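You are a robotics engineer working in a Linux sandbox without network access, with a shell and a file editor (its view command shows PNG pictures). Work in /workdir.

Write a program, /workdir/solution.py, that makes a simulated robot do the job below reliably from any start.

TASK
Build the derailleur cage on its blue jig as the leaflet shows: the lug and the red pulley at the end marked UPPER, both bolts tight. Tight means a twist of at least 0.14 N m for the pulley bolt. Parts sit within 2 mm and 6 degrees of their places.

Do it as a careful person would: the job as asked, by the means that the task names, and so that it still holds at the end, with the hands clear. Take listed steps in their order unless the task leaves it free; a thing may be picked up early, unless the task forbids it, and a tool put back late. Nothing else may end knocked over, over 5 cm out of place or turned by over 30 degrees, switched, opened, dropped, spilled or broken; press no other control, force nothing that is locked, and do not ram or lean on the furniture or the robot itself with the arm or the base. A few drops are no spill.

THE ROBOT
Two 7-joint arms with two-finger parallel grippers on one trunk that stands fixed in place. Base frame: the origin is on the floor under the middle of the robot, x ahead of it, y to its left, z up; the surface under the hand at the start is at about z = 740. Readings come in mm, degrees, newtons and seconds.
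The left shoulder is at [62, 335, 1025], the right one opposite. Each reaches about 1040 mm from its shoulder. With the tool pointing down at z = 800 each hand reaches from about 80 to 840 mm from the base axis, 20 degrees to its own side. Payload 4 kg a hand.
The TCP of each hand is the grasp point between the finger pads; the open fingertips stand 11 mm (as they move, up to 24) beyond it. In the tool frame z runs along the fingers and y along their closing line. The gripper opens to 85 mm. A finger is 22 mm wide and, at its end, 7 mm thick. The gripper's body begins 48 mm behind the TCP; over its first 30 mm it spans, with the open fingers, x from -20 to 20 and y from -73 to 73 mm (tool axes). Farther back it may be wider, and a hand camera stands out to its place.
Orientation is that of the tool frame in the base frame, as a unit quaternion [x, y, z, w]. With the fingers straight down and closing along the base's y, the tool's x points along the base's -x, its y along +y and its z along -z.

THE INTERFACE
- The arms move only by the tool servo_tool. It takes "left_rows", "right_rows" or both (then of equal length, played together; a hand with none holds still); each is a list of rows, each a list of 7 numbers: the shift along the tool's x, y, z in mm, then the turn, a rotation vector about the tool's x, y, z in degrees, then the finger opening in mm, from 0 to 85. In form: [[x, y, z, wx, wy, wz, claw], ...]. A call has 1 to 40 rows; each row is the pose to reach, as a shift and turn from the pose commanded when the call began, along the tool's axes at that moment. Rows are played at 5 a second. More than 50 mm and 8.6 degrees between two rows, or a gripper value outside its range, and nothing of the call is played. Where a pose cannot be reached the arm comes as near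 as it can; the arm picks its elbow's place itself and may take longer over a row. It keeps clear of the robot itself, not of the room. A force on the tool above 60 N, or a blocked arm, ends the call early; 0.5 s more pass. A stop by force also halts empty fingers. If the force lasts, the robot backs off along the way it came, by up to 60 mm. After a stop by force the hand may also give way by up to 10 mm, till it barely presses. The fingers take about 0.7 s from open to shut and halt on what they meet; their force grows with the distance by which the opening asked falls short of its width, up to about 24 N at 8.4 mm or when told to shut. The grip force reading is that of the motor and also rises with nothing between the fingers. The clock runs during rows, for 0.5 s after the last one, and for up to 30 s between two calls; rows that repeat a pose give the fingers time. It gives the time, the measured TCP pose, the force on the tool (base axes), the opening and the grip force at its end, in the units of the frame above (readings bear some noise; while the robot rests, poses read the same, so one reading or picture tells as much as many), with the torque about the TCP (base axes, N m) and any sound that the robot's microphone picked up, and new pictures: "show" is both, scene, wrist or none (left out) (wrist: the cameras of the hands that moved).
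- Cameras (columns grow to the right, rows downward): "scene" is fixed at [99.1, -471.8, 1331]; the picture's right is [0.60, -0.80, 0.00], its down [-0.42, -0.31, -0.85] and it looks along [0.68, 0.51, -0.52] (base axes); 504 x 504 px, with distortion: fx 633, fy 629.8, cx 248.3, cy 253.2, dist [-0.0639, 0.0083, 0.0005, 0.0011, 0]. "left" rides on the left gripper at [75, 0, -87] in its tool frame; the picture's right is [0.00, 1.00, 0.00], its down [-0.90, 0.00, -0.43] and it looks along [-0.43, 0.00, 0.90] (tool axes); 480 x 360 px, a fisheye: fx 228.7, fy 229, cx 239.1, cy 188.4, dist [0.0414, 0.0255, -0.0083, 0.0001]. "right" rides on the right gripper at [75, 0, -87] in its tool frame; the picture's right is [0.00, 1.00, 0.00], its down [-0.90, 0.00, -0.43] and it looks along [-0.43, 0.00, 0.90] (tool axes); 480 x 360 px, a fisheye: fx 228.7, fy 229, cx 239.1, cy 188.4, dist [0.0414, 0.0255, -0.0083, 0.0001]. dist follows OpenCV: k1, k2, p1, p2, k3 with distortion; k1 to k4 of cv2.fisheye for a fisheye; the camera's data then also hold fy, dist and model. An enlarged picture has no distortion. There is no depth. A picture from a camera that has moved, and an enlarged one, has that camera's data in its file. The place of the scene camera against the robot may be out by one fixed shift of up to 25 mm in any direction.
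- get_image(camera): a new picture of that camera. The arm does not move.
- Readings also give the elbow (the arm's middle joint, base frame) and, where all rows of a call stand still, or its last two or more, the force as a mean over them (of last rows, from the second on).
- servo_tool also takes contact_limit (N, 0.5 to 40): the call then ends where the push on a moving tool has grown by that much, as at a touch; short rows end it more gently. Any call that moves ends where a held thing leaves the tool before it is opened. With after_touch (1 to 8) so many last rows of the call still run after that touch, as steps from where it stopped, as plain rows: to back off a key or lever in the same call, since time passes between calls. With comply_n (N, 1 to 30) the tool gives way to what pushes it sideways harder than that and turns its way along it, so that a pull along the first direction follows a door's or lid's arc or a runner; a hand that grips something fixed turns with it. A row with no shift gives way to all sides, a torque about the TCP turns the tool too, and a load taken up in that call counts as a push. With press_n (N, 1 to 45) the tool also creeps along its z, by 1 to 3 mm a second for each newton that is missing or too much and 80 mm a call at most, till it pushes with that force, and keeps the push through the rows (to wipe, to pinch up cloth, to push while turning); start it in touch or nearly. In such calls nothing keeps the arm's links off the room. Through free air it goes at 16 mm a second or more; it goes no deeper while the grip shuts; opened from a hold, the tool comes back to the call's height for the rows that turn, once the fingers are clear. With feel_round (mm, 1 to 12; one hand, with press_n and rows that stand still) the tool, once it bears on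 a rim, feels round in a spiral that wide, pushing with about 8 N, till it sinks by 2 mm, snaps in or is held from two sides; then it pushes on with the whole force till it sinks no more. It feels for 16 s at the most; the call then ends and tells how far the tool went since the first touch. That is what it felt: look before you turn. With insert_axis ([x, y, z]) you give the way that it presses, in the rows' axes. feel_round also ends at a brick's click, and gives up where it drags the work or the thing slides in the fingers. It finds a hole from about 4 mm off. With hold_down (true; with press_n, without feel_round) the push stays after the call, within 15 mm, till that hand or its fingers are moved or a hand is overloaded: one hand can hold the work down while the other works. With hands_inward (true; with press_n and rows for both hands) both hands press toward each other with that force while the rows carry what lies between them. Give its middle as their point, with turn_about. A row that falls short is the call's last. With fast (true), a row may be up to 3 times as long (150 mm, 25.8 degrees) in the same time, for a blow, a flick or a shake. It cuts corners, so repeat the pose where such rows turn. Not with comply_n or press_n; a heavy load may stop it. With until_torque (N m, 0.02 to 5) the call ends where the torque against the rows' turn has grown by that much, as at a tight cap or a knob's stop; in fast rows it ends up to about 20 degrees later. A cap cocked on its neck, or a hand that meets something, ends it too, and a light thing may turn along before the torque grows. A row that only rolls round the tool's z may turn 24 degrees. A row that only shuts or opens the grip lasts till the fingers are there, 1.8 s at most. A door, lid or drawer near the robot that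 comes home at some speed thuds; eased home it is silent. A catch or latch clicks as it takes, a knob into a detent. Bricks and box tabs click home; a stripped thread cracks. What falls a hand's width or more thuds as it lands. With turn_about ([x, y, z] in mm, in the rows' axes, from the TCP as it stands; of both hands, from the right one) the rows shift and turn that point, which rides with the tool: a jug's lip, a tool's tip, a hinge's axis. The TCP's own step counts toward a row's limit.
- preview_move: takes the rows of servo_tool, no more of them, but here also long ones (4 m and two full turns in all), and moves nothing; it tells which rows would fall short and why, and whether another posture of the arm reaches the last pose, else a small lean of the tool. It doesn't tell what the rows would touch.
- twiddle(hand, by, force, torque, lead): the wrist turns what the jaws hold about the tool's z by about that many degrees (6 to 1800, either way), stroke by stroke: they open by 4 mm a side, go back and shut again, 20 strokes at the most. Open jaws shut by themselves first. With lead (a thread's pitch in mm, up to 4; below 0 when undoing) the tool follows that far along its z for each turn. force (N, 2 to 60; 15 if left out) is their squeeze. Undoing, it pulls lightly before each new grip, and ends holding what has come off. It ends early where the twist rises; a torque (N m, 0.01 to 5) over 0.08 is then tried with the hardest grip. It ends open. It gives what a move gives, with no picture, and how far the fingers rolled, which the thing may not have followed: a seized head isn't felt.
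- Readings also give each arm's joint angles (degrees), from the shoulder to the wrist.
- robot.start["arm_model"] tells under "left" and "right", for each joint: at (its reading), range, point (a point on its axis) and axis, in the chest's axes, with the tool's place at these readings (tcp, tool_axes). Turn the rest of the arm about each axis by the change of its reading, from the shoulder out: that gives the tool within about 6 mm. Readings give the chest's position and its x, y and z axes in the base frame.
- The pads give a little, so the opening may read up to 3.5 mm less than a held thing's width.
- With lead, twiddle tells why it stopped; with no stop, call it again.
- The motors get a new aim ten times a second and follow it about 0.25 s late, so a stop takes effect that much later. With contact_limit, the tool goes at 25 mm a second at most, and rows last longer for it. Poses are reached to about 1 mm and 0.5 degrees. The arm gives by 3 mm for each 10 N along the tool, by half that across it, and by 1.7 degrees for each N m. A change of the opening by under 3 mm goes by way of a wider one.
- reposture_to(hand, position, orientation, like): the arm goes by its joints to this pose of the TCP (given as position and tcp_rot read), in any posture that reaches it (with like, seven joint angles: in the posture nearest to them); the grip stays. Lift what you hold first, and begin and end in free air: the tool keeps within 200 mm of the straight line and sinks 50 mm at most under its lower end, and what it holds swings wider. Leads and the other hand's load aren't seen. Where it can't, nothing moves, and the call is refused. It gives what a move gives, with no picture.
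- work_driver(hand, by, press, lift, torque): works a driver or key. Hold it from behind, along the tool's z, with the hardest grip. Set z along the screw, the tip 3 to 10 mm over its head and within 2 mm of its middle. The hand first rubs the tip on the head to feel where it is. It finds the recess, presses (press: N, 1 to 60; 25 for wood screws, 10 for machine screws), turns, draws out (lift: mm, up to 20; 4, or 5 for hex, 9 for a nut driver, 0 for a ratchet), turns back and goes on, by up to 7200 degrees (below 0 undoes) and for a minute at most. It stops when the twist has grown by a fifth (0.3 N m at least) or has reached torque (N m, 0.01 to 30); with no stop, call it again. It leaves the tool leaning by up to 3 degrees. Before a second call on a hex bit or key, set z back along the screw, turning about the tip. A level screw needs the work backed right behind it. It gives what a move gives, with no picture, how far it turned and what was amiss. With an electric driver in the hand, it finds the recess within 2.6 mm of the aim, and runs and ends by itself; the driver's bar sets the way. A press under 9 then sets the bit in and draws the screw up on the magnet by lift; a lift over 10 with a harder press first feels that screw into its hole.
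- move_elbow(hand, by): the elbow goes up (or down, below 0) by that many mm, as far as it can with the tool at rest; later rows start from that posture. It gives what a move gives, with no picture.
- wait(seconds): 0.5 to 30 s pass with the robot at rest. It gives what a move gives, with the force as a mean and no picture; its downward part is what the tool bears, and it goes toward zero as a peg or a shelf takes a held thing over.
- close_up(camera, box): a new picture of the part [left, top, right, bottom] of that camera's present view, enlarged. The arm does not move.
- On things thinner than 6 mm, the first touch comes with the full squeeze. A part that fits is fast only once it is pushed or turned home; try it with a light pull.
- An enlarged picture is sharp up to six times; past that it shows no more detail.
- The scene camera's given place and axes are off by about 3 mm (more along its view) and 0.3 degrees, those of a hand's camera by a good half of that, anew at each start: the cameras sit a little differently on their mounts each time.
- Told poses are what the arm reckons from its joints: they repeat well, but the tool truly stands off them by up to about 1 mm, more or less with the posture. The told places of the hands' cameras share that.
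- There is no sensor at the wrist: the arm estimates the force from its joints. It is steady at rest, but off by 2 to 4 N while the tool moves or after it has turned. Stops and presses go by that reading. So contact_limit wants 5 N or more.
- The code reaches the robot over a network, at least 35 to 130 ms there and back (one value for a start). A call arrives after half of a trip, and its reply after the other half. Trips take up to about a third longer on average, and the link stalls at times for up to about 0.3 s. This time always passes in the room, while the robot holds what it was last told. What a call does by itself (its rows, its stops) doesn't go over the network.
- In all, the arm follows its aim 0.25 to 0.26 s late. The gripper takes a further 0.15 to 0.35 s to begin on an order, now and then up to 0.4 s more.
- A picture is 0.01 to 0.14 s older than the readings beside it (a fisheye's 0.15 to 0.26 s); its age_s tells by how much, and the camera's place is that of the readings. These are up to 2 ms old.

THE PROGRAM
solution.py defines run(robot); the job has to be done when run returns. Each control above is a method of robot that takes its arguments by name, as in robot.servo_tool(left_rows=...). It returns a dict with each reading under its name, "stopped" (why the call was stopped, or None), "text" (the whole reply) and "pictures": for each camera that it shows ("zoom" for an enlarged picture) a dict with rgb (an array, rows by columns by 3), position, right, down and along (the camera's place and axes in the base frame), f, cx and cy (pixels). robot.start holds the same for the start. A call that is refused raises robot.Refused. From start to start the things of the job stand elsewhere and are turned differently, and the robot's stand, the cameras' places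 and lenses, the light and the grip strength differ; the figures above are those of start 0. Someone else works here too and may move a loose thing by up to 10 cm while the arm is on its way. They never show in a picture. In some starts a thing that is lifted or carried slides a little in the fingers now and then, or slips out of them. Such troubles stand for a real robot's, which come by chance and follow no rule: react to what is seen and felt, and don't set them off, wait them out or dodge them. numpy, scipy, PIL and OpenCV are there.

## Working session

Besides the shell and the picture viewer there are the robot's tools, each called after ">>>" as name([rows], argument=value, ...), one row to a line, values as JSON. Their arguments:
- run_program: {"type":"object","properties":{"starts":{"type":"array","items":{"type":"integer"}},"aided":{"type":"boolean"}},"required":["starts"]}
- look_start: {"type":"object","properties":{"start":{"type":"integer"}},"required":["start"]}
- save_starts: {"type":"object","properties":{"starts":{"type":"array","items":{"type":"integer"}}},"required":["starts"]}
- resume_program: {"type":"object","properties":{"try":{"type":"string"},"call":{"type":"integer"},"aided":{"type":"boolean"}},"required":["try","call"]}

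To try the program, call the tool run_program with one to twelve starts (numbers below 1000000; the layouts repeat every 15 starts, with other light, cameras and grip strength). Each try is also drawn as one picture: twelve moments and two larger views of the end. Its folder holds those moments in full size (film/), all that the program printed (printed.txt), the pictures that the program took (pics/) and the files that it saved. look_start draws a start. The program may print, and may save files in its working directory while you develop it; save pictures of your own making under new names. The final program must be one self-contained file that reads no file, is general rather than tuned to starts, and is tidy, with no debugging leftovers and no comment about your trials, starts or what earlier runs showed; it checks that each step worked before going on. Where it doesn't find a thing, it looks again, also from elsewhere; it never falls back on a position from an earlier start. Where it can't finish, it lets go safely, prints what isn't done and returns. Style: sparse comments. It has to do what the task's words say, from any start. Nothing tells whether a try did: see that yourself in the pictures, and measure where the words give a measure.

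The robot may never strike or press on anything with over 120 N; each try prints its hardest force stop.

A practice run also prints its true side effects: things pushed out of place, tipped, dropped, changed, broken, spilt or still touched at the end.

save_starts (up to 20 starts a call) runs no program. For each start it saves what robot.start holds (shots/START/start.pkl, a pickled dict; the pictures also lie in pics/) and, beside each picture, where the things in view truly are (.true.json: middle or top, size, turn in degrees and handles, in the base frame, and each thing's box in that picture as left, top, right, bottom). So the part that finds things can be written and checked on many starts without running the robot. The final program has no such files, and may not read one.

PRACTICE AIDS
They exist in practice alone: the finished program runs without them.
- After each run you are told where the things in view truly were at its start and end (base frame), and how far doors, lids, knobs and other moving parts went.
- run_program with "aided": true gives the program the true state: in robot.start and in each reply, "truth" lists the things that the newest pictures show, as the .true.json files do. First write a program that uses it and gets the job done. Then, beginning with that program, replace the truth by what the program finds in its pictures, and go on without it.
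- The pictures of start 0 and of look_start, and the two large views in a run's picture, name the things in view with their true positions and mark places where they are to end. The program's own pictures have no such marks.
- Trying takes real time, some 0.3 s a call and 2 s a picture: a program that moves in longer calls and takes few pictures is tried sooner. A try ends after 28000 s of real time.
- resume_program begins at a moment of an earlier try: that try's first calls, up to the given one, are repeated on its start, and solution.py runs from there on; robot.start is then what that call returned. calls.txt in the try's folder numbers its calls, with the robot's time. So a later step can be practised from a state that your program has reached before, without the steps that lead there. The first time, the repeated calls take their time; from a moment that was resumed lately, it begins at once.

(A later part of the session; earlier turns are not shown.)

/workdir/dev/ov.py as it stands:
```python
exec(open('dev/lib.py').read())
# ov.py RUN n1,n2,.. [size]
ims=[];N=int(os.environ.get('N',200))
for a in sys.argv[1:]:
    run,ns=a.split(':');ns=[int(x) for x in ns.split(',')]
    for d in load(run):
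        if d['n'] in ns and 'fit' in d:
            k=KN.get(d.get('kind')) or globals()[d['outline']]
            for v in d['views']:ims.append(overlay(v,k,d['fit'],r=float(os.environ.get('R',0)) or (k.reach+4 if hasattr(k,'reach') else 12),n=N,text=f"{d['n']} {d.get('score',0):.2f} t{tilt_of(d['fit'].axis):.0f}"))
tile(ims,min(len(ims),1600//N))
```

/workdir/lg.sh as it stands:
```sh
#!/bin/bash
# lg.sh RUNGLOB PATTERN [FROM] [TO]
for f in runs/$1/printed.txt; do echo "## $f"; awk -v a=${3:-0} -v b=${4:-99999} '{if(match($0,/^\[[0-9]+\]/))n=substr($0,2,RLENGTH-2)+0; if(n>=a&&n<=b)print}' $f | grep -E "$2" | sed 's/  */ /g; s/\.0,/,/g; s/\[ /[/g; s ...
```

```bash
cd /workdir && f(){ W=200 ./lg.sh "$1" '.' $2 $3 | grep -v 'turn -\?[0-9]\|touch$' | sed 's/twist \[[^]]*\]/twist/' | cut -c1-140; }; f 045_start60 515 530; f 045_start61 558 600
```

```text
## runs/045_start60/printed.txt
[521] inspect bolt head [1.92 -2.27 -3.38] 0.0 0.68
[521] T head bolt [687 -65 787.0] err [0.9 -1.3 1.1] tilt 0 0 yaw 0 87.0
[521] ===== tightening the bolt at LOWER 104.48
[521] driver right [-18.71 0. 93.03] 41.46 20.46
[526] heard: thud | stopped in row 8 (right hand): the held thing left the tool; the commanded pose is now the measured one
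Setback: the driver is no longer in the fingers.
[526] driver right [-18.71 0. 93.03] 41.46 20.46
Setback: the fingers missed the driver.
## runs/045_start61/printed.txt
[558] bit [-0.39 1.19 0. ] 0.0 0.77 [5.61 -1.75 83.82]
A bolt is tight at about 0.40 N m.
[558] ===== putting the driver back 73.22
[563] measure [667.54 -203.63 793.5 ] [-0.53 -0.76 0. ] 0.0 [0.76] 0.9
[564] bit [0.8 0.62 0. ] 0.0 0.89 [4.66 -2.11 83.81]
[567] turn [-0. 0.5 2.6] [-0.9 -0.1 -1.2] (out -90 0 774) (hex 72 0 793)
[568] bit [0.37 1.16 -0. ] 0.3 0.81 [4.41 -3.1 86.41]
[572] turn [0.4 -0.6 -0.2] [-1.5 1.1 2. ] (out -90 0 774) (hex 72 0 793)
[573] bit [-0.54 2.26 0. ] 0.0 0.81 [4.24 -5.42 86.21]
[577] turn [0.1 0.2 0.1] [0. -0.3 0.4] (out -90 0 774) (hex 71 0 793)
[578] bit [-0.12 1.49 0. ] -0.3 0.78 [3.45 -6.88 86.33]
[582] turn [-0.4 -0.3 0.2] [0.1 -1.2 0.7] (out -90 0 774) (hex 71 0 793)
[583] bit [0.55 1.97 -0. ] 0.0 0.75 [2.33 -8.59 86.53]
[583] tube [0. 0. 0.] [0.14 1.67 -0. ] [0.1 -1.2 0.7]
[585] tube [2.1 0.65 0. ] [-0.51 0.06 -0.11] [1.2 0.5 2.9]
[587] tube [-2.1 -0.65 0. ] [1.74 0.57 -0.1 ] [0. -1.3 0.2]
[589] tube [0.49 2.15 0. ] [-1.76 -0.53 -0. ] [0.8 1.5 -1.6]
[591] tube [-0.49 -2.15 0. ] [0.74 2.17 -0.1 ] [1.3 2.4 2.3]
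[593] tube [-1.62 1.49 0. ] [-1.06 -2.63 -15.2 ] [-1. -2.1 0.7]
[595] tube end [1.51 -2.65 -44.58] [0.9 -4.9 -0.5]
[597] ===== checking the cage 73.8
[597] plan inner plate [587.46 30.02 786.9 ] True 1.22 left pick(-90 10) drop(-90 10) local[-0. 0. -7.2] open 28 False
```

```bash
cd /workdir && W=120 ./lg.sh 045_start68 '.' 496 530 | cut -c1-100; W=120 ./lg.sh 045_start63 'turn' 432 476 | cut -c1-100 | awk 'NR%2==0'
```

```text
## runs/045_start68/printed.txt
[498] stopped in row 9 (right hand): touch
[499] turn [-0.3 0.4 0.2] [1.3 2.1 1.6] (out -91 0 774) (pul -178 0 779) (hex -47 0 793)
[500] bit [0.07 0.18 0. ] 0.0 0.76 [0.21 -1.04 89.42]
[501] turn 85 0.04 [-0.3 0.4 -0.1] [0.5 1.1 3.8]
[502] turn 90 0.0 [-0.4 0.3 -0.1] [1.2 2.2 2.6]
[503] turn 85 0.13 [0. 0.5 -0.1] [1.4 -0.5 6. ]
[504] turn 90 0.16 [-0.3 0.3 -0.1] [1.7 2.7 4.8]
[505] turn 83 0.13 [-0. 0.3 -0.1] [2. 2.6 1.6]
[506] turn 78 0.15 [0.2 0.5 -0.1] [0.9 3.4 3.7]
[507] turn 73 0.1 [0.2 0.5 0. ] [1.9 3. 2.7]
[508] turn 68 0.11 [0.2 0.6 -0.1] [2.2 2. 4.8]
[509] turn 63 0.21 [0.5 0.5 -0.2] [2. 3.4 4.1]
[510] turn 58 0.11 [0.7 0.5 -0.6] [1. 3.3 2. ]
[511] turn 53 0.09 [0.8 0.9 -2.2] [0.7 3. 2.7]
[512] turn 48 0.18 [0.9 0.8 -2.2] [2.1 3. 3.4]
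[513] turn 43 0.09 [1. 0.9 -2.2] [1.1 2. 2.5]
[514] turn 38 0.13 [1.1 0.9 -2.2] [3.5 5.2 4.2]
[515] turn 33 0.13 [2. 0.9 -2.1] [1.6 5.2 3.4]
[516] turn 28 0.27 [2.3 1. -2.1] [3.2 3.4 3.8]
[517] turn 23 0.42 [3.2 0.9 -2. ] [4.3 5.6 2.5]
[518] turn 18 0.87 [2.9 0.6 -1.9] [4.6 5.4 1.3]
[519] turn 16 0.74 [1.3 0.4 -1.9] [4.1 4.5 6.2]
[520] turn 30 -0.03 [-0.5 -0.4 -2.1] [3. 2.6 3.8]
[521] turn 15 0.8 [0.8 0.3 -2. ] [2.7 1.8 10.3]
[522] turn 29 0.04 [0.1 0. -2.2] [2.9 1.6 10.4]
[523] turn 14 0.68 [0.9 -0. -1.8] [3.3 2.9 10.2]
[524] turn 28 0.02 [0.1 0. -2.3] [0.9 2.4 12.9]
[524] twist [0.04 0. 0.13 0.16 0.13 0.15 0.1 0.11 0.21 0.11 0.09 0.18 0.09 0.13 0.13 0.27 0.42 0.87]
[525] turn 33 -0.14 [0.1 -0.2 -2.3] [0.6 2. 15.9]
[526] turn 28 0.02 [0. 0.1 -2.3] [1.6 2.3 13.5]
[529] drawn [-1.54 -0.34 0.1 ] [-0.36 -1.36 0. ]
[530] turn [-1.5 -0.3 -2.2] [2.8 3.4 2.3] (out -90 0 774) (pul 178 0 779) (hex -100 1 791)
[433] turn 40 -0.1 [0.7 0.7 -0.1] [-2. 1.1 3.6]
[435] turn 40 -0.1 [0.7 0.5 -0.1] [0.6 0.3 3.9]
[437] turn 38 -0.21 [0.8 0.6 -0.1] [0.9 2.7 3.7]
[439] turn 28 0.06 [1. 0.4 -0.1] [-0.3 -0.6 4.5]
[441] turn 18 -0.01 [1.1 0.2 -0.1] [0.1 0. 3.6]
[443] turn 8 0.05 [1.3 0.5 -1.9] [-0.9 1.5 4.7]
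[445] turn -2 -0.04 [1.5 0.2 -1.9] [0.9 1.4 2.6]
[447] turn -12 0.08 [1.2 -0.1 -1.8] [-0.1 0.7 5.9]
[449] turn -22 0.02 [0.4 -0.8 -1.8] [-0.2 0.9 4. ]
[451] turn -32 0.1 [1.2 -1.3 -1.8] [-0.6 0.5 4.5]
[453] turn -42 0.16 [0.9 -1.5 -1.8] [-0.1 0.2 4.3]
[455] turn -52 0.08 [0.8 -2.4 -2. ] [0.7 -0.9 2.9]
[457] turn -62 0.19 [0.4 -3. -1.9] [-0.1 -2.2 2.8]
[459] turn -72 0.15 [0.1 -3. -2.1] [-1.1 -3.8 4.1]
[461] turn -82 0.12 [-0.7 -3.9 -2.5] [-1.6 -1.7 4. ]
[463] turn -70 -0.1 [1.3 -3.1 -3. ] [-0.2 -2.3 2.9]
[465] turn -71 -0.04 [0.6 -3. -3.1] [-0.5 -1.5 4.4]
[467] turn -72 -0.13 [1. -3.3 -3.1] [0.8 -1.4 2.9]
[469] turn -73 -0.15 [0.8 -3. -3.2] [0.6 -1. 4.1]
[471] turn -74 -0.15 [1. -3.1 -3.1] [1.2 -2.1 3.5]
[473] turn -75 -0.08 [1.1 -3.2 -3.1] [0.1 -1.9 4.2]
[475] turn -72 -0.06 [0.7 -3.1 -3.1] [0.5 -2. 3.9]
```

```bash
cd /workdir && R=16 N=260 python3 dev/ov.py 045_start61:563,564,568,573,578,583 && python3 - <<'E'
import cv2,glob,numpy as np
a=cv2.imread('pics/a.png');fs=sorted(glob.glob('runs/045_start61/film/*'));print(fs[-3:])
b=[cv2.resize(cv2.imread(f),(520,520)) for f in (fs[-1],fs[-2],sorted(glob.glob('runs/045_start60/film/*'))[-1])]
cv2.imwrite('pics/a.png',np.vstack([a,np.hstack(b)]))
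E
W=100 ./lg.sh '04[345]_*' 'drawn' | awk '/##/{printf "\n%s ",substr($2,6,11);next}{gsub(/[][]/,"");printf "(%s z%.0f y%.1f) ",$1,$5,$7}' | cut -c1-200
```

```text
['runs/045_start61/film/09_787s.png', 'runs/045_start61/film/10_920s.png', 'runs/045_start61/film/11_1043s.png']

043_start30 (540 z6 y-0.1) (604 z5 y-0.5) 
043_start33 (461 z5 y1.9) 
043_start34 (423 z0 y-0.1) (465 z5 y-1.1) 
043_start35 (469 z5 y0.4) (539 z5 y0.5) (582 z5 y0.2) 
043_start36 (450 z5 y-0.1) (504 z5 y1.1) 
043_start37 (417 z4 y-0.1) (470 z5 y-0.5) 
043_start38 (464 z6 y-0.1) (516 z6 y0.2) 
043_start39 (435 z5 y-0.6) (505 z5 y-0.3) (546 z6 y-1.7) 
043_start40 (447 z6 y0.3) (491 z6 y-1.7) (557 z6 y0.6) (600 z-0 y0.1) 
043_start41 (444 z0 y-0.1) (505 z0 y-0.2) 
043_start43 (443 z5 y-1.5) (509 z6 y-0.8) (554 z6 y-1.0) 
043_start44 (495 z5 y0.0) (548 z6 y-0.7) 
044_start31 
044_start32 (432 z6 y-1.6) (485 z5 y-1.2) (551 z5 y-1.0) (602 z5 y-0.8) (668 z5 y-0.7) (723 z5 y-1.0) 
044_start42 
044_start46 (600 z5 y1.8) (652 z6 y2.3) (703 z5 y1.0) (769 z6 y1.7) (820 z5 y1.4) (881 z5 y1.2) (936 z5 y0.7) (991 z5 y0.4) (1048 z5 y-0.0) (1098 z0 y-1.0) (1141 z6 y-1.0) 
044_start47 
044_start48 (442 z6 y1.6) (501 z5 y1.5) (564 z6 y1.6) (633 z5 y1.2) 
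044_start52 (925 z5 y-0.6) (983 z5 y-0.4) (1028 z3 y-3.5) (1032 z7 y-0.4) 
044_start53 (453 z5 y-0.8) (518 z6 y-0.2) 
044_start55 (671 z6 y-0.8) (715 z6 y0.5) 
044_start57 (409 z6 y-0.8) (448 z5 y-3.9) (453 z5 y-4.9) (458 z6 y-0.5) 
045_start60 
045_start61 (459 z6 y-0.7) (523 z5 y-1.2) (554 z5 y-1.5) 
045_start62 (508 z6 y-0.3) (576 z6 y0.0) (627 z5 y-0.6) 
045_start63 (477 z5 y1.9) (481 z5 y2.0) (485 z5 y5.7) (489 z5 y1.9) (493 z6 y6.5) (497 z5 y1.9) 
045_start64 (438 z6 y-0.1) (476 z5 y-0.3) 
045_start65 (653 z5 y-0.4) (707 z5 y-0.4) (756 z3 y-2.1) (760 z7 y-0.0) 
045_start66 
045_start67 (523 z5 y-0.9) (582 z6 y-0.3) 
045_start68 (472 z3 y-4.2) (476 z8 y-1.0) (529 z0 y-1.4) 
045_start69 (425 z5 y-0.4) (464 z5 y-1.3) 
045_start70 (496 z5 y-0.4) (548 z5 y-1.0) (604 z5 y0.0) 
045_start71 (478 z4 y0.5) (510 z5 y0.3) 
```

View /workdir/pics/a.png

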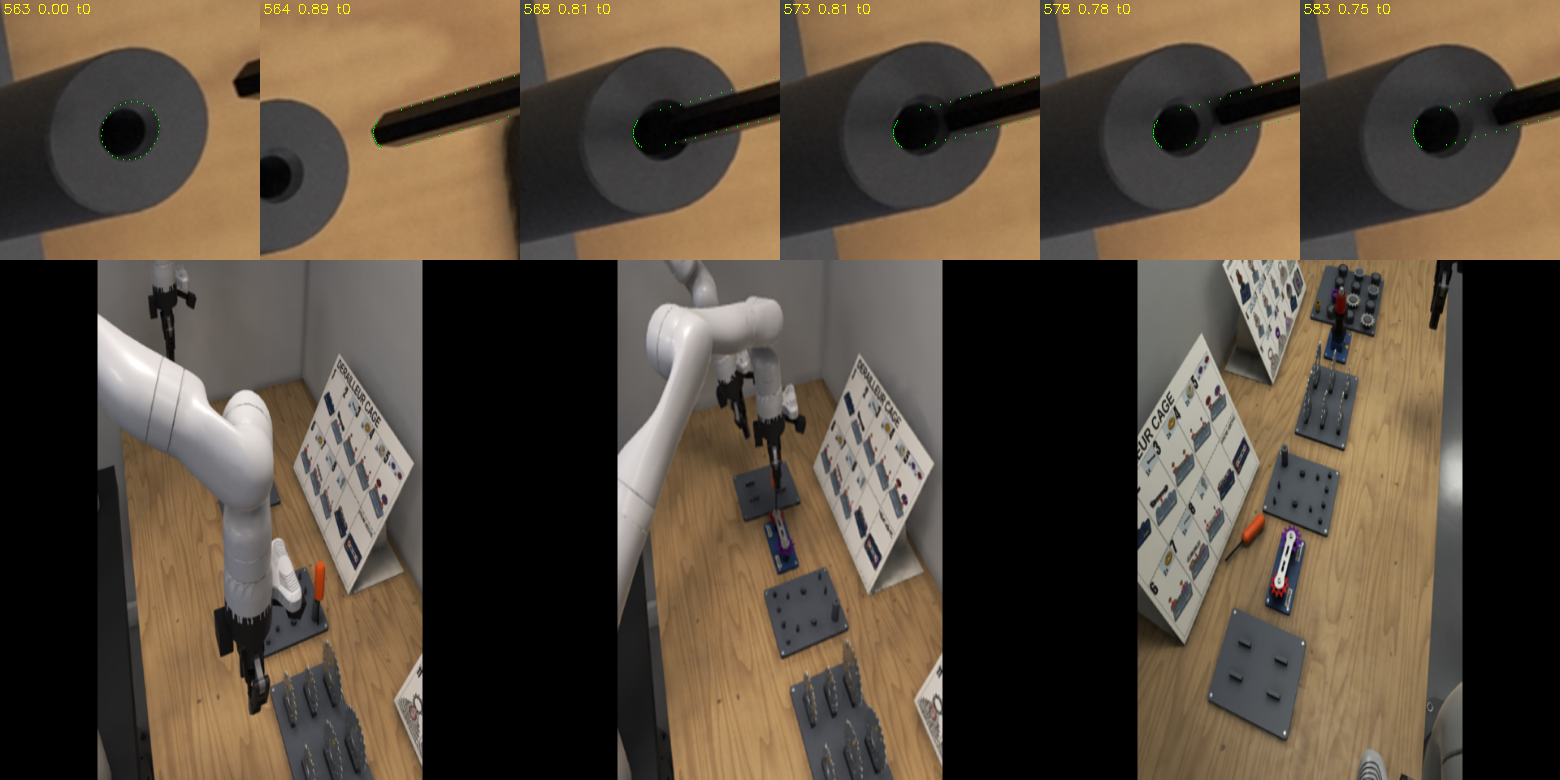

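```bash
cd /workdir && W=100 ./lg.sh '045_start62' 'bit|twist|measure' 512 630 | cut -c1-60 | tr '\n' ';'; R=7 N=195 python3 dev/ov.py 044_start32:440,442,446,491,493,497,502,507,512,563,614,619,624,629,680 045_start63:426,428,432 045_start68:484,486,490,495,500
```

```text
## runs/045_start62/printed.txt;[512] bit [-2.36 -0.22 0. ] 0.0 0.91 [1.35 0.38 89.35];[516] measure [589.16 25.12 794.3 ] [0.08 -1.3 0. ] 0.0 [0.6;[518] bit [-0.04 -0.06 0. ] 0.0 0.8 [1.4 0.34 89.35];[522] bit [-0.03 0.69 0. ] 0.0 0.81 [0.71 0.42 88.65];[527] bit [-0.25 1.59 0. ] 0.0 0.84 [-0.89 0.42 89.65];[532] bit [0.24 1.18 -0. ] 0.0 0.8 [-2.02 0.84 89.76];[537] bit [-0.08 -4.08 0. ] 0.0 0.81 [2. 0.12 89.65];[572] twist [0.05 0.1 0.28 0.15 -0.02 0.09 0.21 0.06 0.16 0.;[580] bit [0.59 -0.37 0. ] 0.0 0.73 [1.4 0.48 89.65];[582] measure [587.56 26.05 794.3 ] [-1.53 -0.38 0. ] 0.0 [0;[584] bit [-0.34 -0.2 0. ] 0.0 0.79 [1.54 0.12 89.65];[588] bit [-0.4 0.77 0. ] 0.0 0.83 [0.73 -0.16 88.55];[593] bit [0.23 0.03 0. ] 0.0 0.86 [0.74 0.07 88.75];[623] twist [-0.17 -0.04 -0.09 -0.18 -0.2 -0.22 -0.23 -0.16 ;
```

View /workdir/pics/a.png

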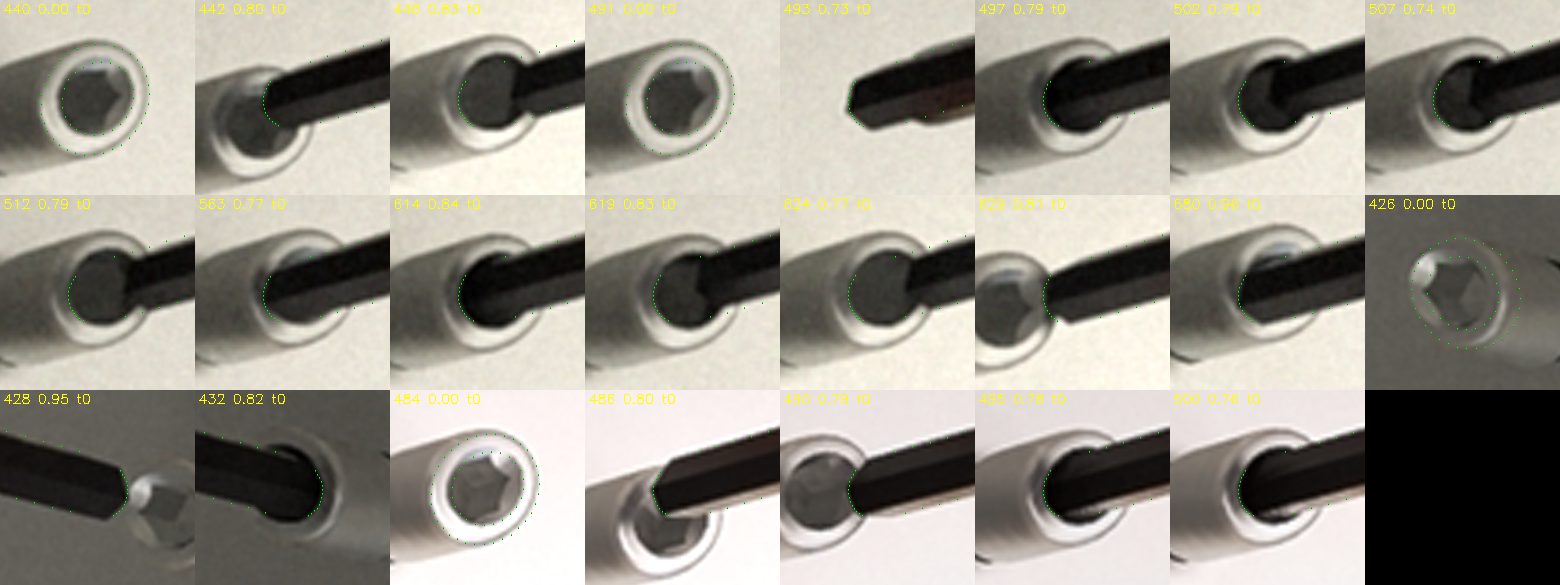

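```bash
cd /workdir && W=400 ./lg.sh '045_start63' '\] twist|driver|bit' ; grep -A1 '\] twist' runs/045_start63/printed.txt | tail -1; for s in 70 67 62 61; do grep -A1 '\] twist' runs/045_start$s/printed.txt | tr -d '\n' | sed 's/  */ /g; s/0\././g; s/--/\n/g' | sed 's/\[[0-9]*\] turn.*//' | cut -c1-250; echo; W=200 ./lg.sh 045_start$s 'turn \[' | sed 's/turn.*(out/(out/; s/ [0-9]* 7[0-9][0-9])/)/g; s/(out[^)]*)//' | tr '\n' ' '; echo; done
```

```text
## runs/045_start63/printed.txt
[419] driver left [-47.69 0. 81.32] -11.62 16.09
[428] bit [-0.08 0.43 -0. ] 0.0 0.95 [-0.24 -0.37 90. ]
[432] bit [-0.21 -0.07 -0. ] 0.0 0.82 [-0.04 -0.46 89.37]
[473] twist [-0.1 -0.11 -0.1 -0.11 -0.21 -0.13 0.06 -0.01 -0.01 0.01 0.05 -0.02 -0.04 0.09 0.08 -0.02 0.02 0.11 0.1 0.17 0.16 0.18 0.08 0.03 0.19 0.28 0.15 0.11 0.12] [0.18 0.05 0.14 0.24 0.09 0.14] 0.14
Giving up: the bit is jammed in a bolt.
[504] bit [-1.76 3.31 0. ] 1.3 0.65 [5.51 -1.76 89.27]
Not done: tightening the bolt at LOWER; tightening the bolt at UPPER; putting the driver back; checking the cage.
[474]   turn -67 -0.15 [ 1.6 -2.9 -3.1] [ 1.  -1.4  3.5]
[451] twist [ .14 -.08 .07 -.01 -.06 -.04 -.13 .15 .07 .15 -.09 .06 .22 .14 .12 .2 .06 .05 .44 .29] [-.01 -.1 .1 ] -.0
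[458] twist [ .14 -.08 .07 -.01 -.06 -.04 -.13 .15 .07 .15 -.09 .06 .22 .14 .12 .2 .06 .05 .44 .29 .54] [.02 .09 .06] .06
[467] twist [ .14 -.08 .07 -.01 -.06 -.04 -.13 .15 .07 .15 -.09 .06 .22 .14 .12 .2 .06 .05 .44 .29 .54 .36] [ .24 .03 .15 -.17] .06
[474] twist [ .14 -.08 .07 -.01 -.06 -.04 -.13 .15 .07 .15 -.09 .06 .22 .14 .12 .2 .06 .05 .44 .29 .54 .36 .4 ] [ .29 -.01 -.33] -.02
[481] twist [ .14 -.08 .07 -.01 -.06 -.04 -.13 .15 .07 .15 -.09 .06 .22 .14 .12 .2 .06 .05 .44 .29 .54 .36 .4 .35] [-.11 .22 .06] .06
[492] twist [ .14 -.08 .07 -.01 -.06 -.04 -.13 .15 .07 .15 -.09 .06 .22 .14 .12 .2 .06 .05 .44 .29 .54 .36 .4 .35 .27 .3 .3 .4 .3 ] [ .21 -.04 -.23] -.02
[544] twist [-.06 -.07 .14 .1 .04 . -.02 .23 . .09 .06 .1 .22 .37] [.14 .23 .31 .21 .15 .52] .26
[600] twist [.23 .04 .12 .09 .12 .01 .15 .27 .26 .34 .47] [.22 .43 .33 .22 .22 .27] .28

## runs/045_start70/printed.txt [409]  (pul -39) (hex -44) [414]  (pul -39) (hex -43) [419]  (pul -39) (hex -43) [424]  (pul -39) (hex -43) [497]  (pul -40) (hex -158) [507]  (pul -40) (hex -43) [512]  (pul -40) (hex -43) [517]  (pul -40) (hex -43) [549]  (pul -45) (hex -75) [561]  (pul -85) (hex -39) [566]  (pul -85) (hex -39) [571]  (pul -85) (hex -39) [576]  (pul -85) (hex -39) [605]  (pul -95) (hex -64) [616]  (hex -110) 
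[519] twist [ .11 -.11 .16 -.02 .16 .02 .19 .21 .27 .17 .25 .2 .25 .35 .35 .37 .28 .22 .18 .31 .39 .49 .4 .27 .3 .24 .43 .58] [.48 .4 .28] .39
[577] twist [ .08 -.04 .01 .1 -.03 .09 . .03 .1 .19 .01 .29 .31] [.3 .12 .24 .35 .33 .2 ] .26

## runs/045_start67/printed.txt [484]  (pul -3) (hex -42) [524]  (pul -18) (hex -52) [536]  (pul 128) (hex 64) [541]  (pul 128) (hex 64) [546]  (pul 128) (hex 64) [551]  (pul 128) (hex 64) [583]  (pul 119) (hex 30) [594]  (hex -20) 
[504] twist [-.02 -.02 -.04 -.16 -.01 -.12 -.22 -.23 -.13 -.08 .04 .17 .04 .05 .23 .28] [.45 .34 .25 .09 .18 .36] .28
[572] twist [ .05 .1 .28 .15 -.02 .09 .21 .06 .16 .13 .06 -.04 .09 -.05 .01 .09 .03 -.02 .2 .02 -.15 -.05 -.07 .1 -.08 .14 -.04 .05 .11] [ .17 -.21 -.08] -.04
[623] twist [-.17 -.04 -.09 -.18 -.2 -.22 -.23 -.16 -.07 -.34 -.25 -.06 -.03 .02 -.04 .03 .1 .04 .24 .06 -.05 .19 .14 .26] [.46 .41 .45] .44

## runs/045_start62/printed.txt [460]  (pul -89) (hex -41) [465]  (pul -89) (hex -41) [470]  (pul -89) (hex -41) [475]  (pul -89) (hex -41) [509]  (pul -106) (hex -74) [521]  (pul 168) (hex -16) [526]  (pul 168) (hex -16) [531]  (pul 168) (hex -16) [536]  (pul 168) (hex -16) [577]  (pul 170) (hex -131) [587]  (pul 170) (hex -16) [592]  (pul 170) (hex -16) [628]  (pul 154) (hex -60) [639]  (hex -56) 
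[455] twist [-.02 .11 .19 -.1 .09 .03 .17 .08 .24 .21 .12 .25 .29 .18 .24 .1 .11 .15 .12 .1 .09 .19 .1 .07 . . .17 .13 .21] [.29 .41 .39 .27 .22 .21] .3
[519] twist [.1 .06 .05 .1 .02 .02 .02 .02 .02 .04 . .03 .09 .12 .18 .24 .2 .18 .15 .22 .29 .34 .31 .29 .14 .32 .33 .33 .27] [.29 .2 .24 .26 .16 .18] .22
[550] twist [ .09 .19 .08 -.07 -.04 .08 .2 .24 .41] [.45 .4 .35] .4

## runs/045_start61/printed.txt [403]  (pul -180) (hex -41) [408]  (pul -180) (hex -41) [413]  (pul -180) (hex -41) [460]  (pul 164) (hex -45) [472]  (pul -49) (hex 77) [477]  (pul -48) (hex 77) [524]  (pul -64) (hex 26) [534]  (pul -64) (hex 141) [555]  (pul -64) (hex 142) [567]  (hex 72) [572]  (hex 72) [577]  (hex 71) [582]  (hex 71) 
```

```bash
cd /workdir && W=135 ./lg.sh '045_start66' 'T pre|plan|gripped|Setb|drag|T found|left the' 255 420 | awk '{if($2=="plan"){p=$0; next} if($3=="pre"){q=$0; next} if(p!=""&&$2=="gripped"){print q; print p}; print}' | sed 's/; the comm.*//'; W=100 ./lg.sh '045_start66' 'Setb|Giving' 412 4000 | sort | uniq -c; W=100 ./lg.sh '045_start66' 'T found|T seated' 412 4000 | head -20
```

```text
## runs/045_start66/printed.txt
[257] T found dust shield [488 -22 741.0] err [0.3 0.4 -0.1] tilt 0 0 yaw 0 79.0
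Setback: the dust shield is not where it was seen.
[284] T found dust shield [478 -92 741.0] err [0.5 1.3 -0.1] tilt 0 0 yaw 0 78.0
[292] stopped in row 5 (right hand): the held thing left the tool
[288] T pre dust shield [478 -92 741.0] err [0.1 0.4 -0.1] tilt 0 0 yaw 0 78.0
[288] plan dust shield [478.11 -91.64 740.85] True 4.08 right pick(15 10) drop(0 10) local[-9.2 -0. -0.1] open 28 True
[292] gripped 0.0 [-0.4 0. 1.1] [0.41 1.69 0.94] [-9.61 0.27 24.85]
Setback: the fingers missed the dust shield.
[298] T pre dust shield [479 -94 741.0] err [0.1 0.5 -0.1] tilt 0 0 yaw 0 77.0
[298] plan dust shield [479.1 -93.52 740.85] True 4.09 right pick(30 10) drop(0 10) local[-9.2 -0. -0.1] open 28 True
[302] gripped 19.5 [-0.6 1.8 3.7] [0.41 1. -0.56] [-9.33 0.04 23.83]
[303] stopped in row 3 (right hand): the held thing left the tool
Setback: the fingers missed the dust shield.
[308] T pre dust shield [482 -97 741.0] err [-0.7 0. -0.1] tilt 0 0 yaw 0 77.0
[308] plan dust shield [481.31 -96.97 740.85] True 4.08 right pick(45 10) drop(0 10) local[-9.2 -0. -0.1] open 28 True
[312] gripped 19.5 [-0.9 -0.9 5.6] [0.56 0.15 -0.46] [-8.66 0.28 24.23]
[321] stopped in row 2 (right hand): the held thing left the tool
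Setback: the dust shield is no longer in the fingers.
[385] T found dust shield [637 -55 786.0] err [0.6 0.1 -0.3] tilt 0 19 yaw 0 19.0
[385] drag right [638.26 -48.53 811.76] (30 15) [-70. -0. 0.]
[389] dragged [-66.96 0.83 -45.76] [6. -1.6 5.6]
Setback: the dust shield lay where the fingers could not take it.
Setback: the purple pulley at LOWER has come off.
Setback: the bush at LOWER has come off.
      1 ## runs/045_start66/printed.txt
      1 Giving up: no dust shield was found.
      1 Setback: the bush at LOWER has come off.
      1 Setback: the bush is not where it was seen.
     13 Setback: the dust shield at LOWER did not reach its seat.
      1 Setback: the dust shield at LOWER has come off.
      2 Setback: the dust shield at LOWER is not fitted yet.
      6 Setback: the dust shield is not where it was seen.
      2 Setback: the fingers missed the dust shield.
      1 Setback: the fingers missed the purple pulley.
      1 Setback: the purple pulley at LOWER has come off.
      1 Setback: the purple pulley is not where it was seen.
      1 Setback: the purple pulley lay where the fingers could not take it.
## runs/045_start66/printed.txt
[451] T found dust shield [594 -50 745.0] err [0.2 0.4 0.4] tilt 28 24 yaw -147 49.0
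[520] T seated dust shield [639 -66 785.0] err [0.4 0.1 0.4] tilt 0 0 yaw 0 -44.0
[524] T seated dust shield [639 -66 785.0] err [0.8 0.4 1.1] tilt 0 0 yaw 0 -44.0
[532] T seated dust shield [639 -66 785.0] err [0.5 0.6 0.4] tilt 0 0 yaw 0 -44.0
[536] T seated dust shield [637 26 785.0] err [0.2 1.3 0.8] tilt 0 0 yaw 0 -72.0
[556] T seated dust shield [640 -65 785.0] err [-0.6 0.2 0.1] tilt 0 0 yaw 0 -44.0
[564] T seated dust shield [639 -65 785.0] err [0.5 0.1 -0.2] tilt 0 0 yaw 0 -44.0
[568] T seated dust shield [639 -65 785.0] err [1. 0.6 1.2] tilt 0 0 yaw 0 -44.0
[572] T seated dust shield [637 27 785.0] err [0.2 0.4 0.5] tilt 0 0 yaw 0 -72.0
[592] T seated dust shield [639 -66 785.0] err [-0.1 0.5 0.1] tilt 0 0 yaw 0 -41.0
[600] T seated dust shield [639 -66 785.0] err [0.3 0.7 0. ] tilt 0 0 yaw 0 -41.0
[604] T seated dust shield [639 -66 785.0] err [0.9 0.8 0.8] tilt 0 0 yaw 0 -41.0
[612] T seated dust shield [639 -66 785.0] err [0.6 0.8 1.2] tilt 0 0 yaw 0 -41.0
[616] T seated dust shield [637 27 785.0] err [0.6 0.8 1.6] tilt 0 0 yaw 0 -72.0
[629] T seated dust shield [639 -66 785.0] err [0.6 0.8 1.2] tilt 0 0 yaw 0 -46.0
[637] T seated dust shield [639 -66 785.0] err [0.7 1.1 0.9] tilt 0 0 yaw 0 -46.0
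[641] T seated dust shield [637 26 785.0] err [0.3 0.9 0.8] tilt 0 0 yaw 0 -72.0
[661] T seated dust shield [639 -65 785.0] err [0.3 0.1 -0.4] tilt 0 0 yaw 0 -46.0
[669] T seated dust shield [639 -65 785.0] err [0.8 -0. -0. ] tilt 0 0 yaw 0 -46.0
```

```bash
cd /workdir && W=110 ./lg.sh '045_start66' 'inspect|Setb|in hand|gauged|lowered' 313 430; W=110 ./lg.sh '045_start66' 'seen dust shield .63' 313 390;  R=32 N=195 python3 dev/ov.py 045_start66:$(W=110 ./lg.sh '045_start66' 'inspect' 322 430 | grep -o '^\[[0-9]*' | tr -d '[' | sed -n '1p;6,12p' | paste -sd,)
```

```text
## runs/045_start66/printed.txt
[317] in hand [-9.8 0.04 24.03] [-1.14 0.04 -0.2 ] 0.32 0.76
[319] gauged 0.5 [0.5 -2.5 0.5]
[322] lowered 0 [0.25 0.61 14.74] (9 13.35 10.6) [0.7 -1.2 4.8] 0.0
Setback: the dust shield is no longer in the fingers.
[327] inspect dust shield [0.68 4.21 -0.88] 0.0 0.23
[331] inspect dust shield [6.98 6.52 8.79] 85.49 0.21
[335] inspect dust shield [0.68 0.52 2.12] 0.0 0.76
[340] inspect purple pulley [0.49 -0.25 1.1 ] 0.0 0.86
Setback: the dust shield lay where the fingers could not take it.
[395] inspect dust shield [0.99 0.64 -1.75] 27.38 0.15
[399] inspect dust shield [-0.66 -0.09 -7.16] 0.0 0.41
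[403] inspect dust shield [-0.27 0.23 1.53] 0.0 0.78
[408] inspect purple pulley [-1.26 -0.5 -2.02] 0.0 0.09
[412] inspect purple pulley [-12.95 -7.25 -18.7 ] 0.0 -0.01
Setback: the purple pulley at LOWER has come off.
[416] inspect bush [-4.42 -4. -26.61] 36.32 0.17
[420] inspect bush [6.24 3.44 1.72] 89.62 0.39
Setback: the bush at LOWER has come off.
[424] inspect dust shield [1.02 -0.35 1.72] 0.0 0.35
[428] inspect dust shield [0.32 -0.77 -0.23] 0.0 0.43
Setback: the dust shield at LOWER has come off.
## runs/045_start66/printed.txt
[385] seen dust shield [637.57 -54.92 785.69] 0.0 0.0 0.64
```

View /workdir/pics/a.png

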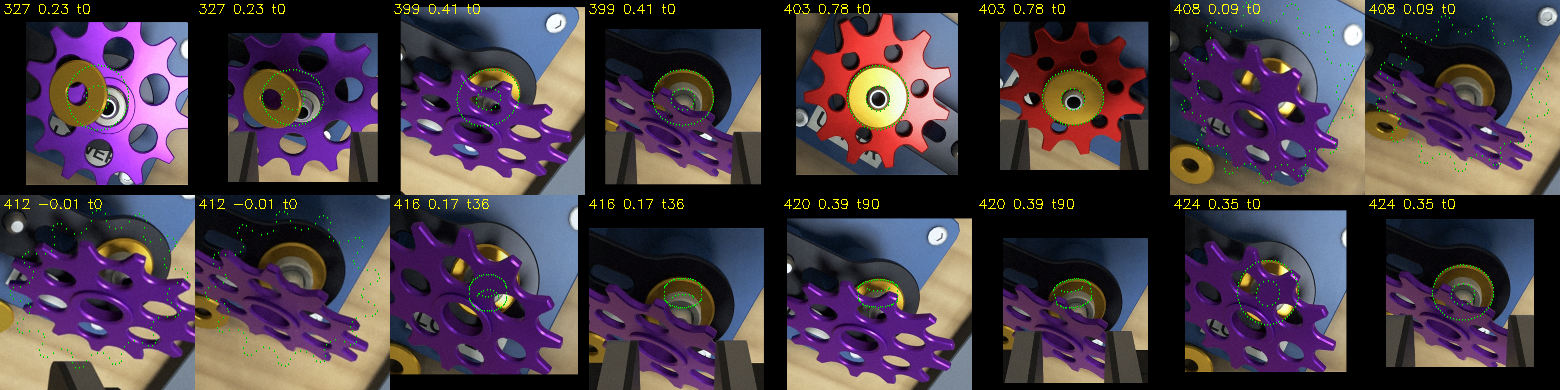

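```bash
cd /workdir && for d in runs/039_* runs/04[0-5]_*; do awk -v d=$(basename $d) '/=====/{s++} / plan /{sh=($0~/dust shield/&&$NF=="True")} /gripped/{if(on)print d,o; on=(sh&&$3>17); o="s" s-3; if(sh&&$3<17)print d,"s" s-3,"miss"} on&&/gauged/{o=o" g"} on&&/lowered/{o=o" l"} on&&/left the tool/{o=o" DROP"} on&&/Setback/{print d,o,"FAIL"; on=0} on&&/=====/{print d,o,"ok"; on=0}' $d/printed.txt; done | sed 's/_start/_/' | tr '\n' ';'
```

```text
039_20 s8 miss;039_20 s8 l l l l ok;039_23 s8 miss;039_23 s8 l ok;043_34 s8 g l ok;043_35 s8 miss;043_35 s8 DROP FAIL;043_35 s8 g l ok;043_38 s8 miss;043_38 s8 g l g l ok;044_46 s7 DROP FAIL;044_46 s7 DROP FAIL;044_46 s7 g l g l l l ok;044_46 s8 miss;044_46 s8 g l ok;044_53 s8 miss;044_53 s8 DROP FAIL;044_53 s8 g l g l l l ok;044_55 s8 g l ok;045_64 s8 g l ok;045_65 s8 miss;045_65 s8 miss;045_65 s8 g l g l l l ok;045_66 s8 miss;045_66 s8 DROP FAIL;045_66 s8 g DROP l FAIL;045_68 s8 miss;045_68 s8 miss;045_68 s8 g l ok;
```

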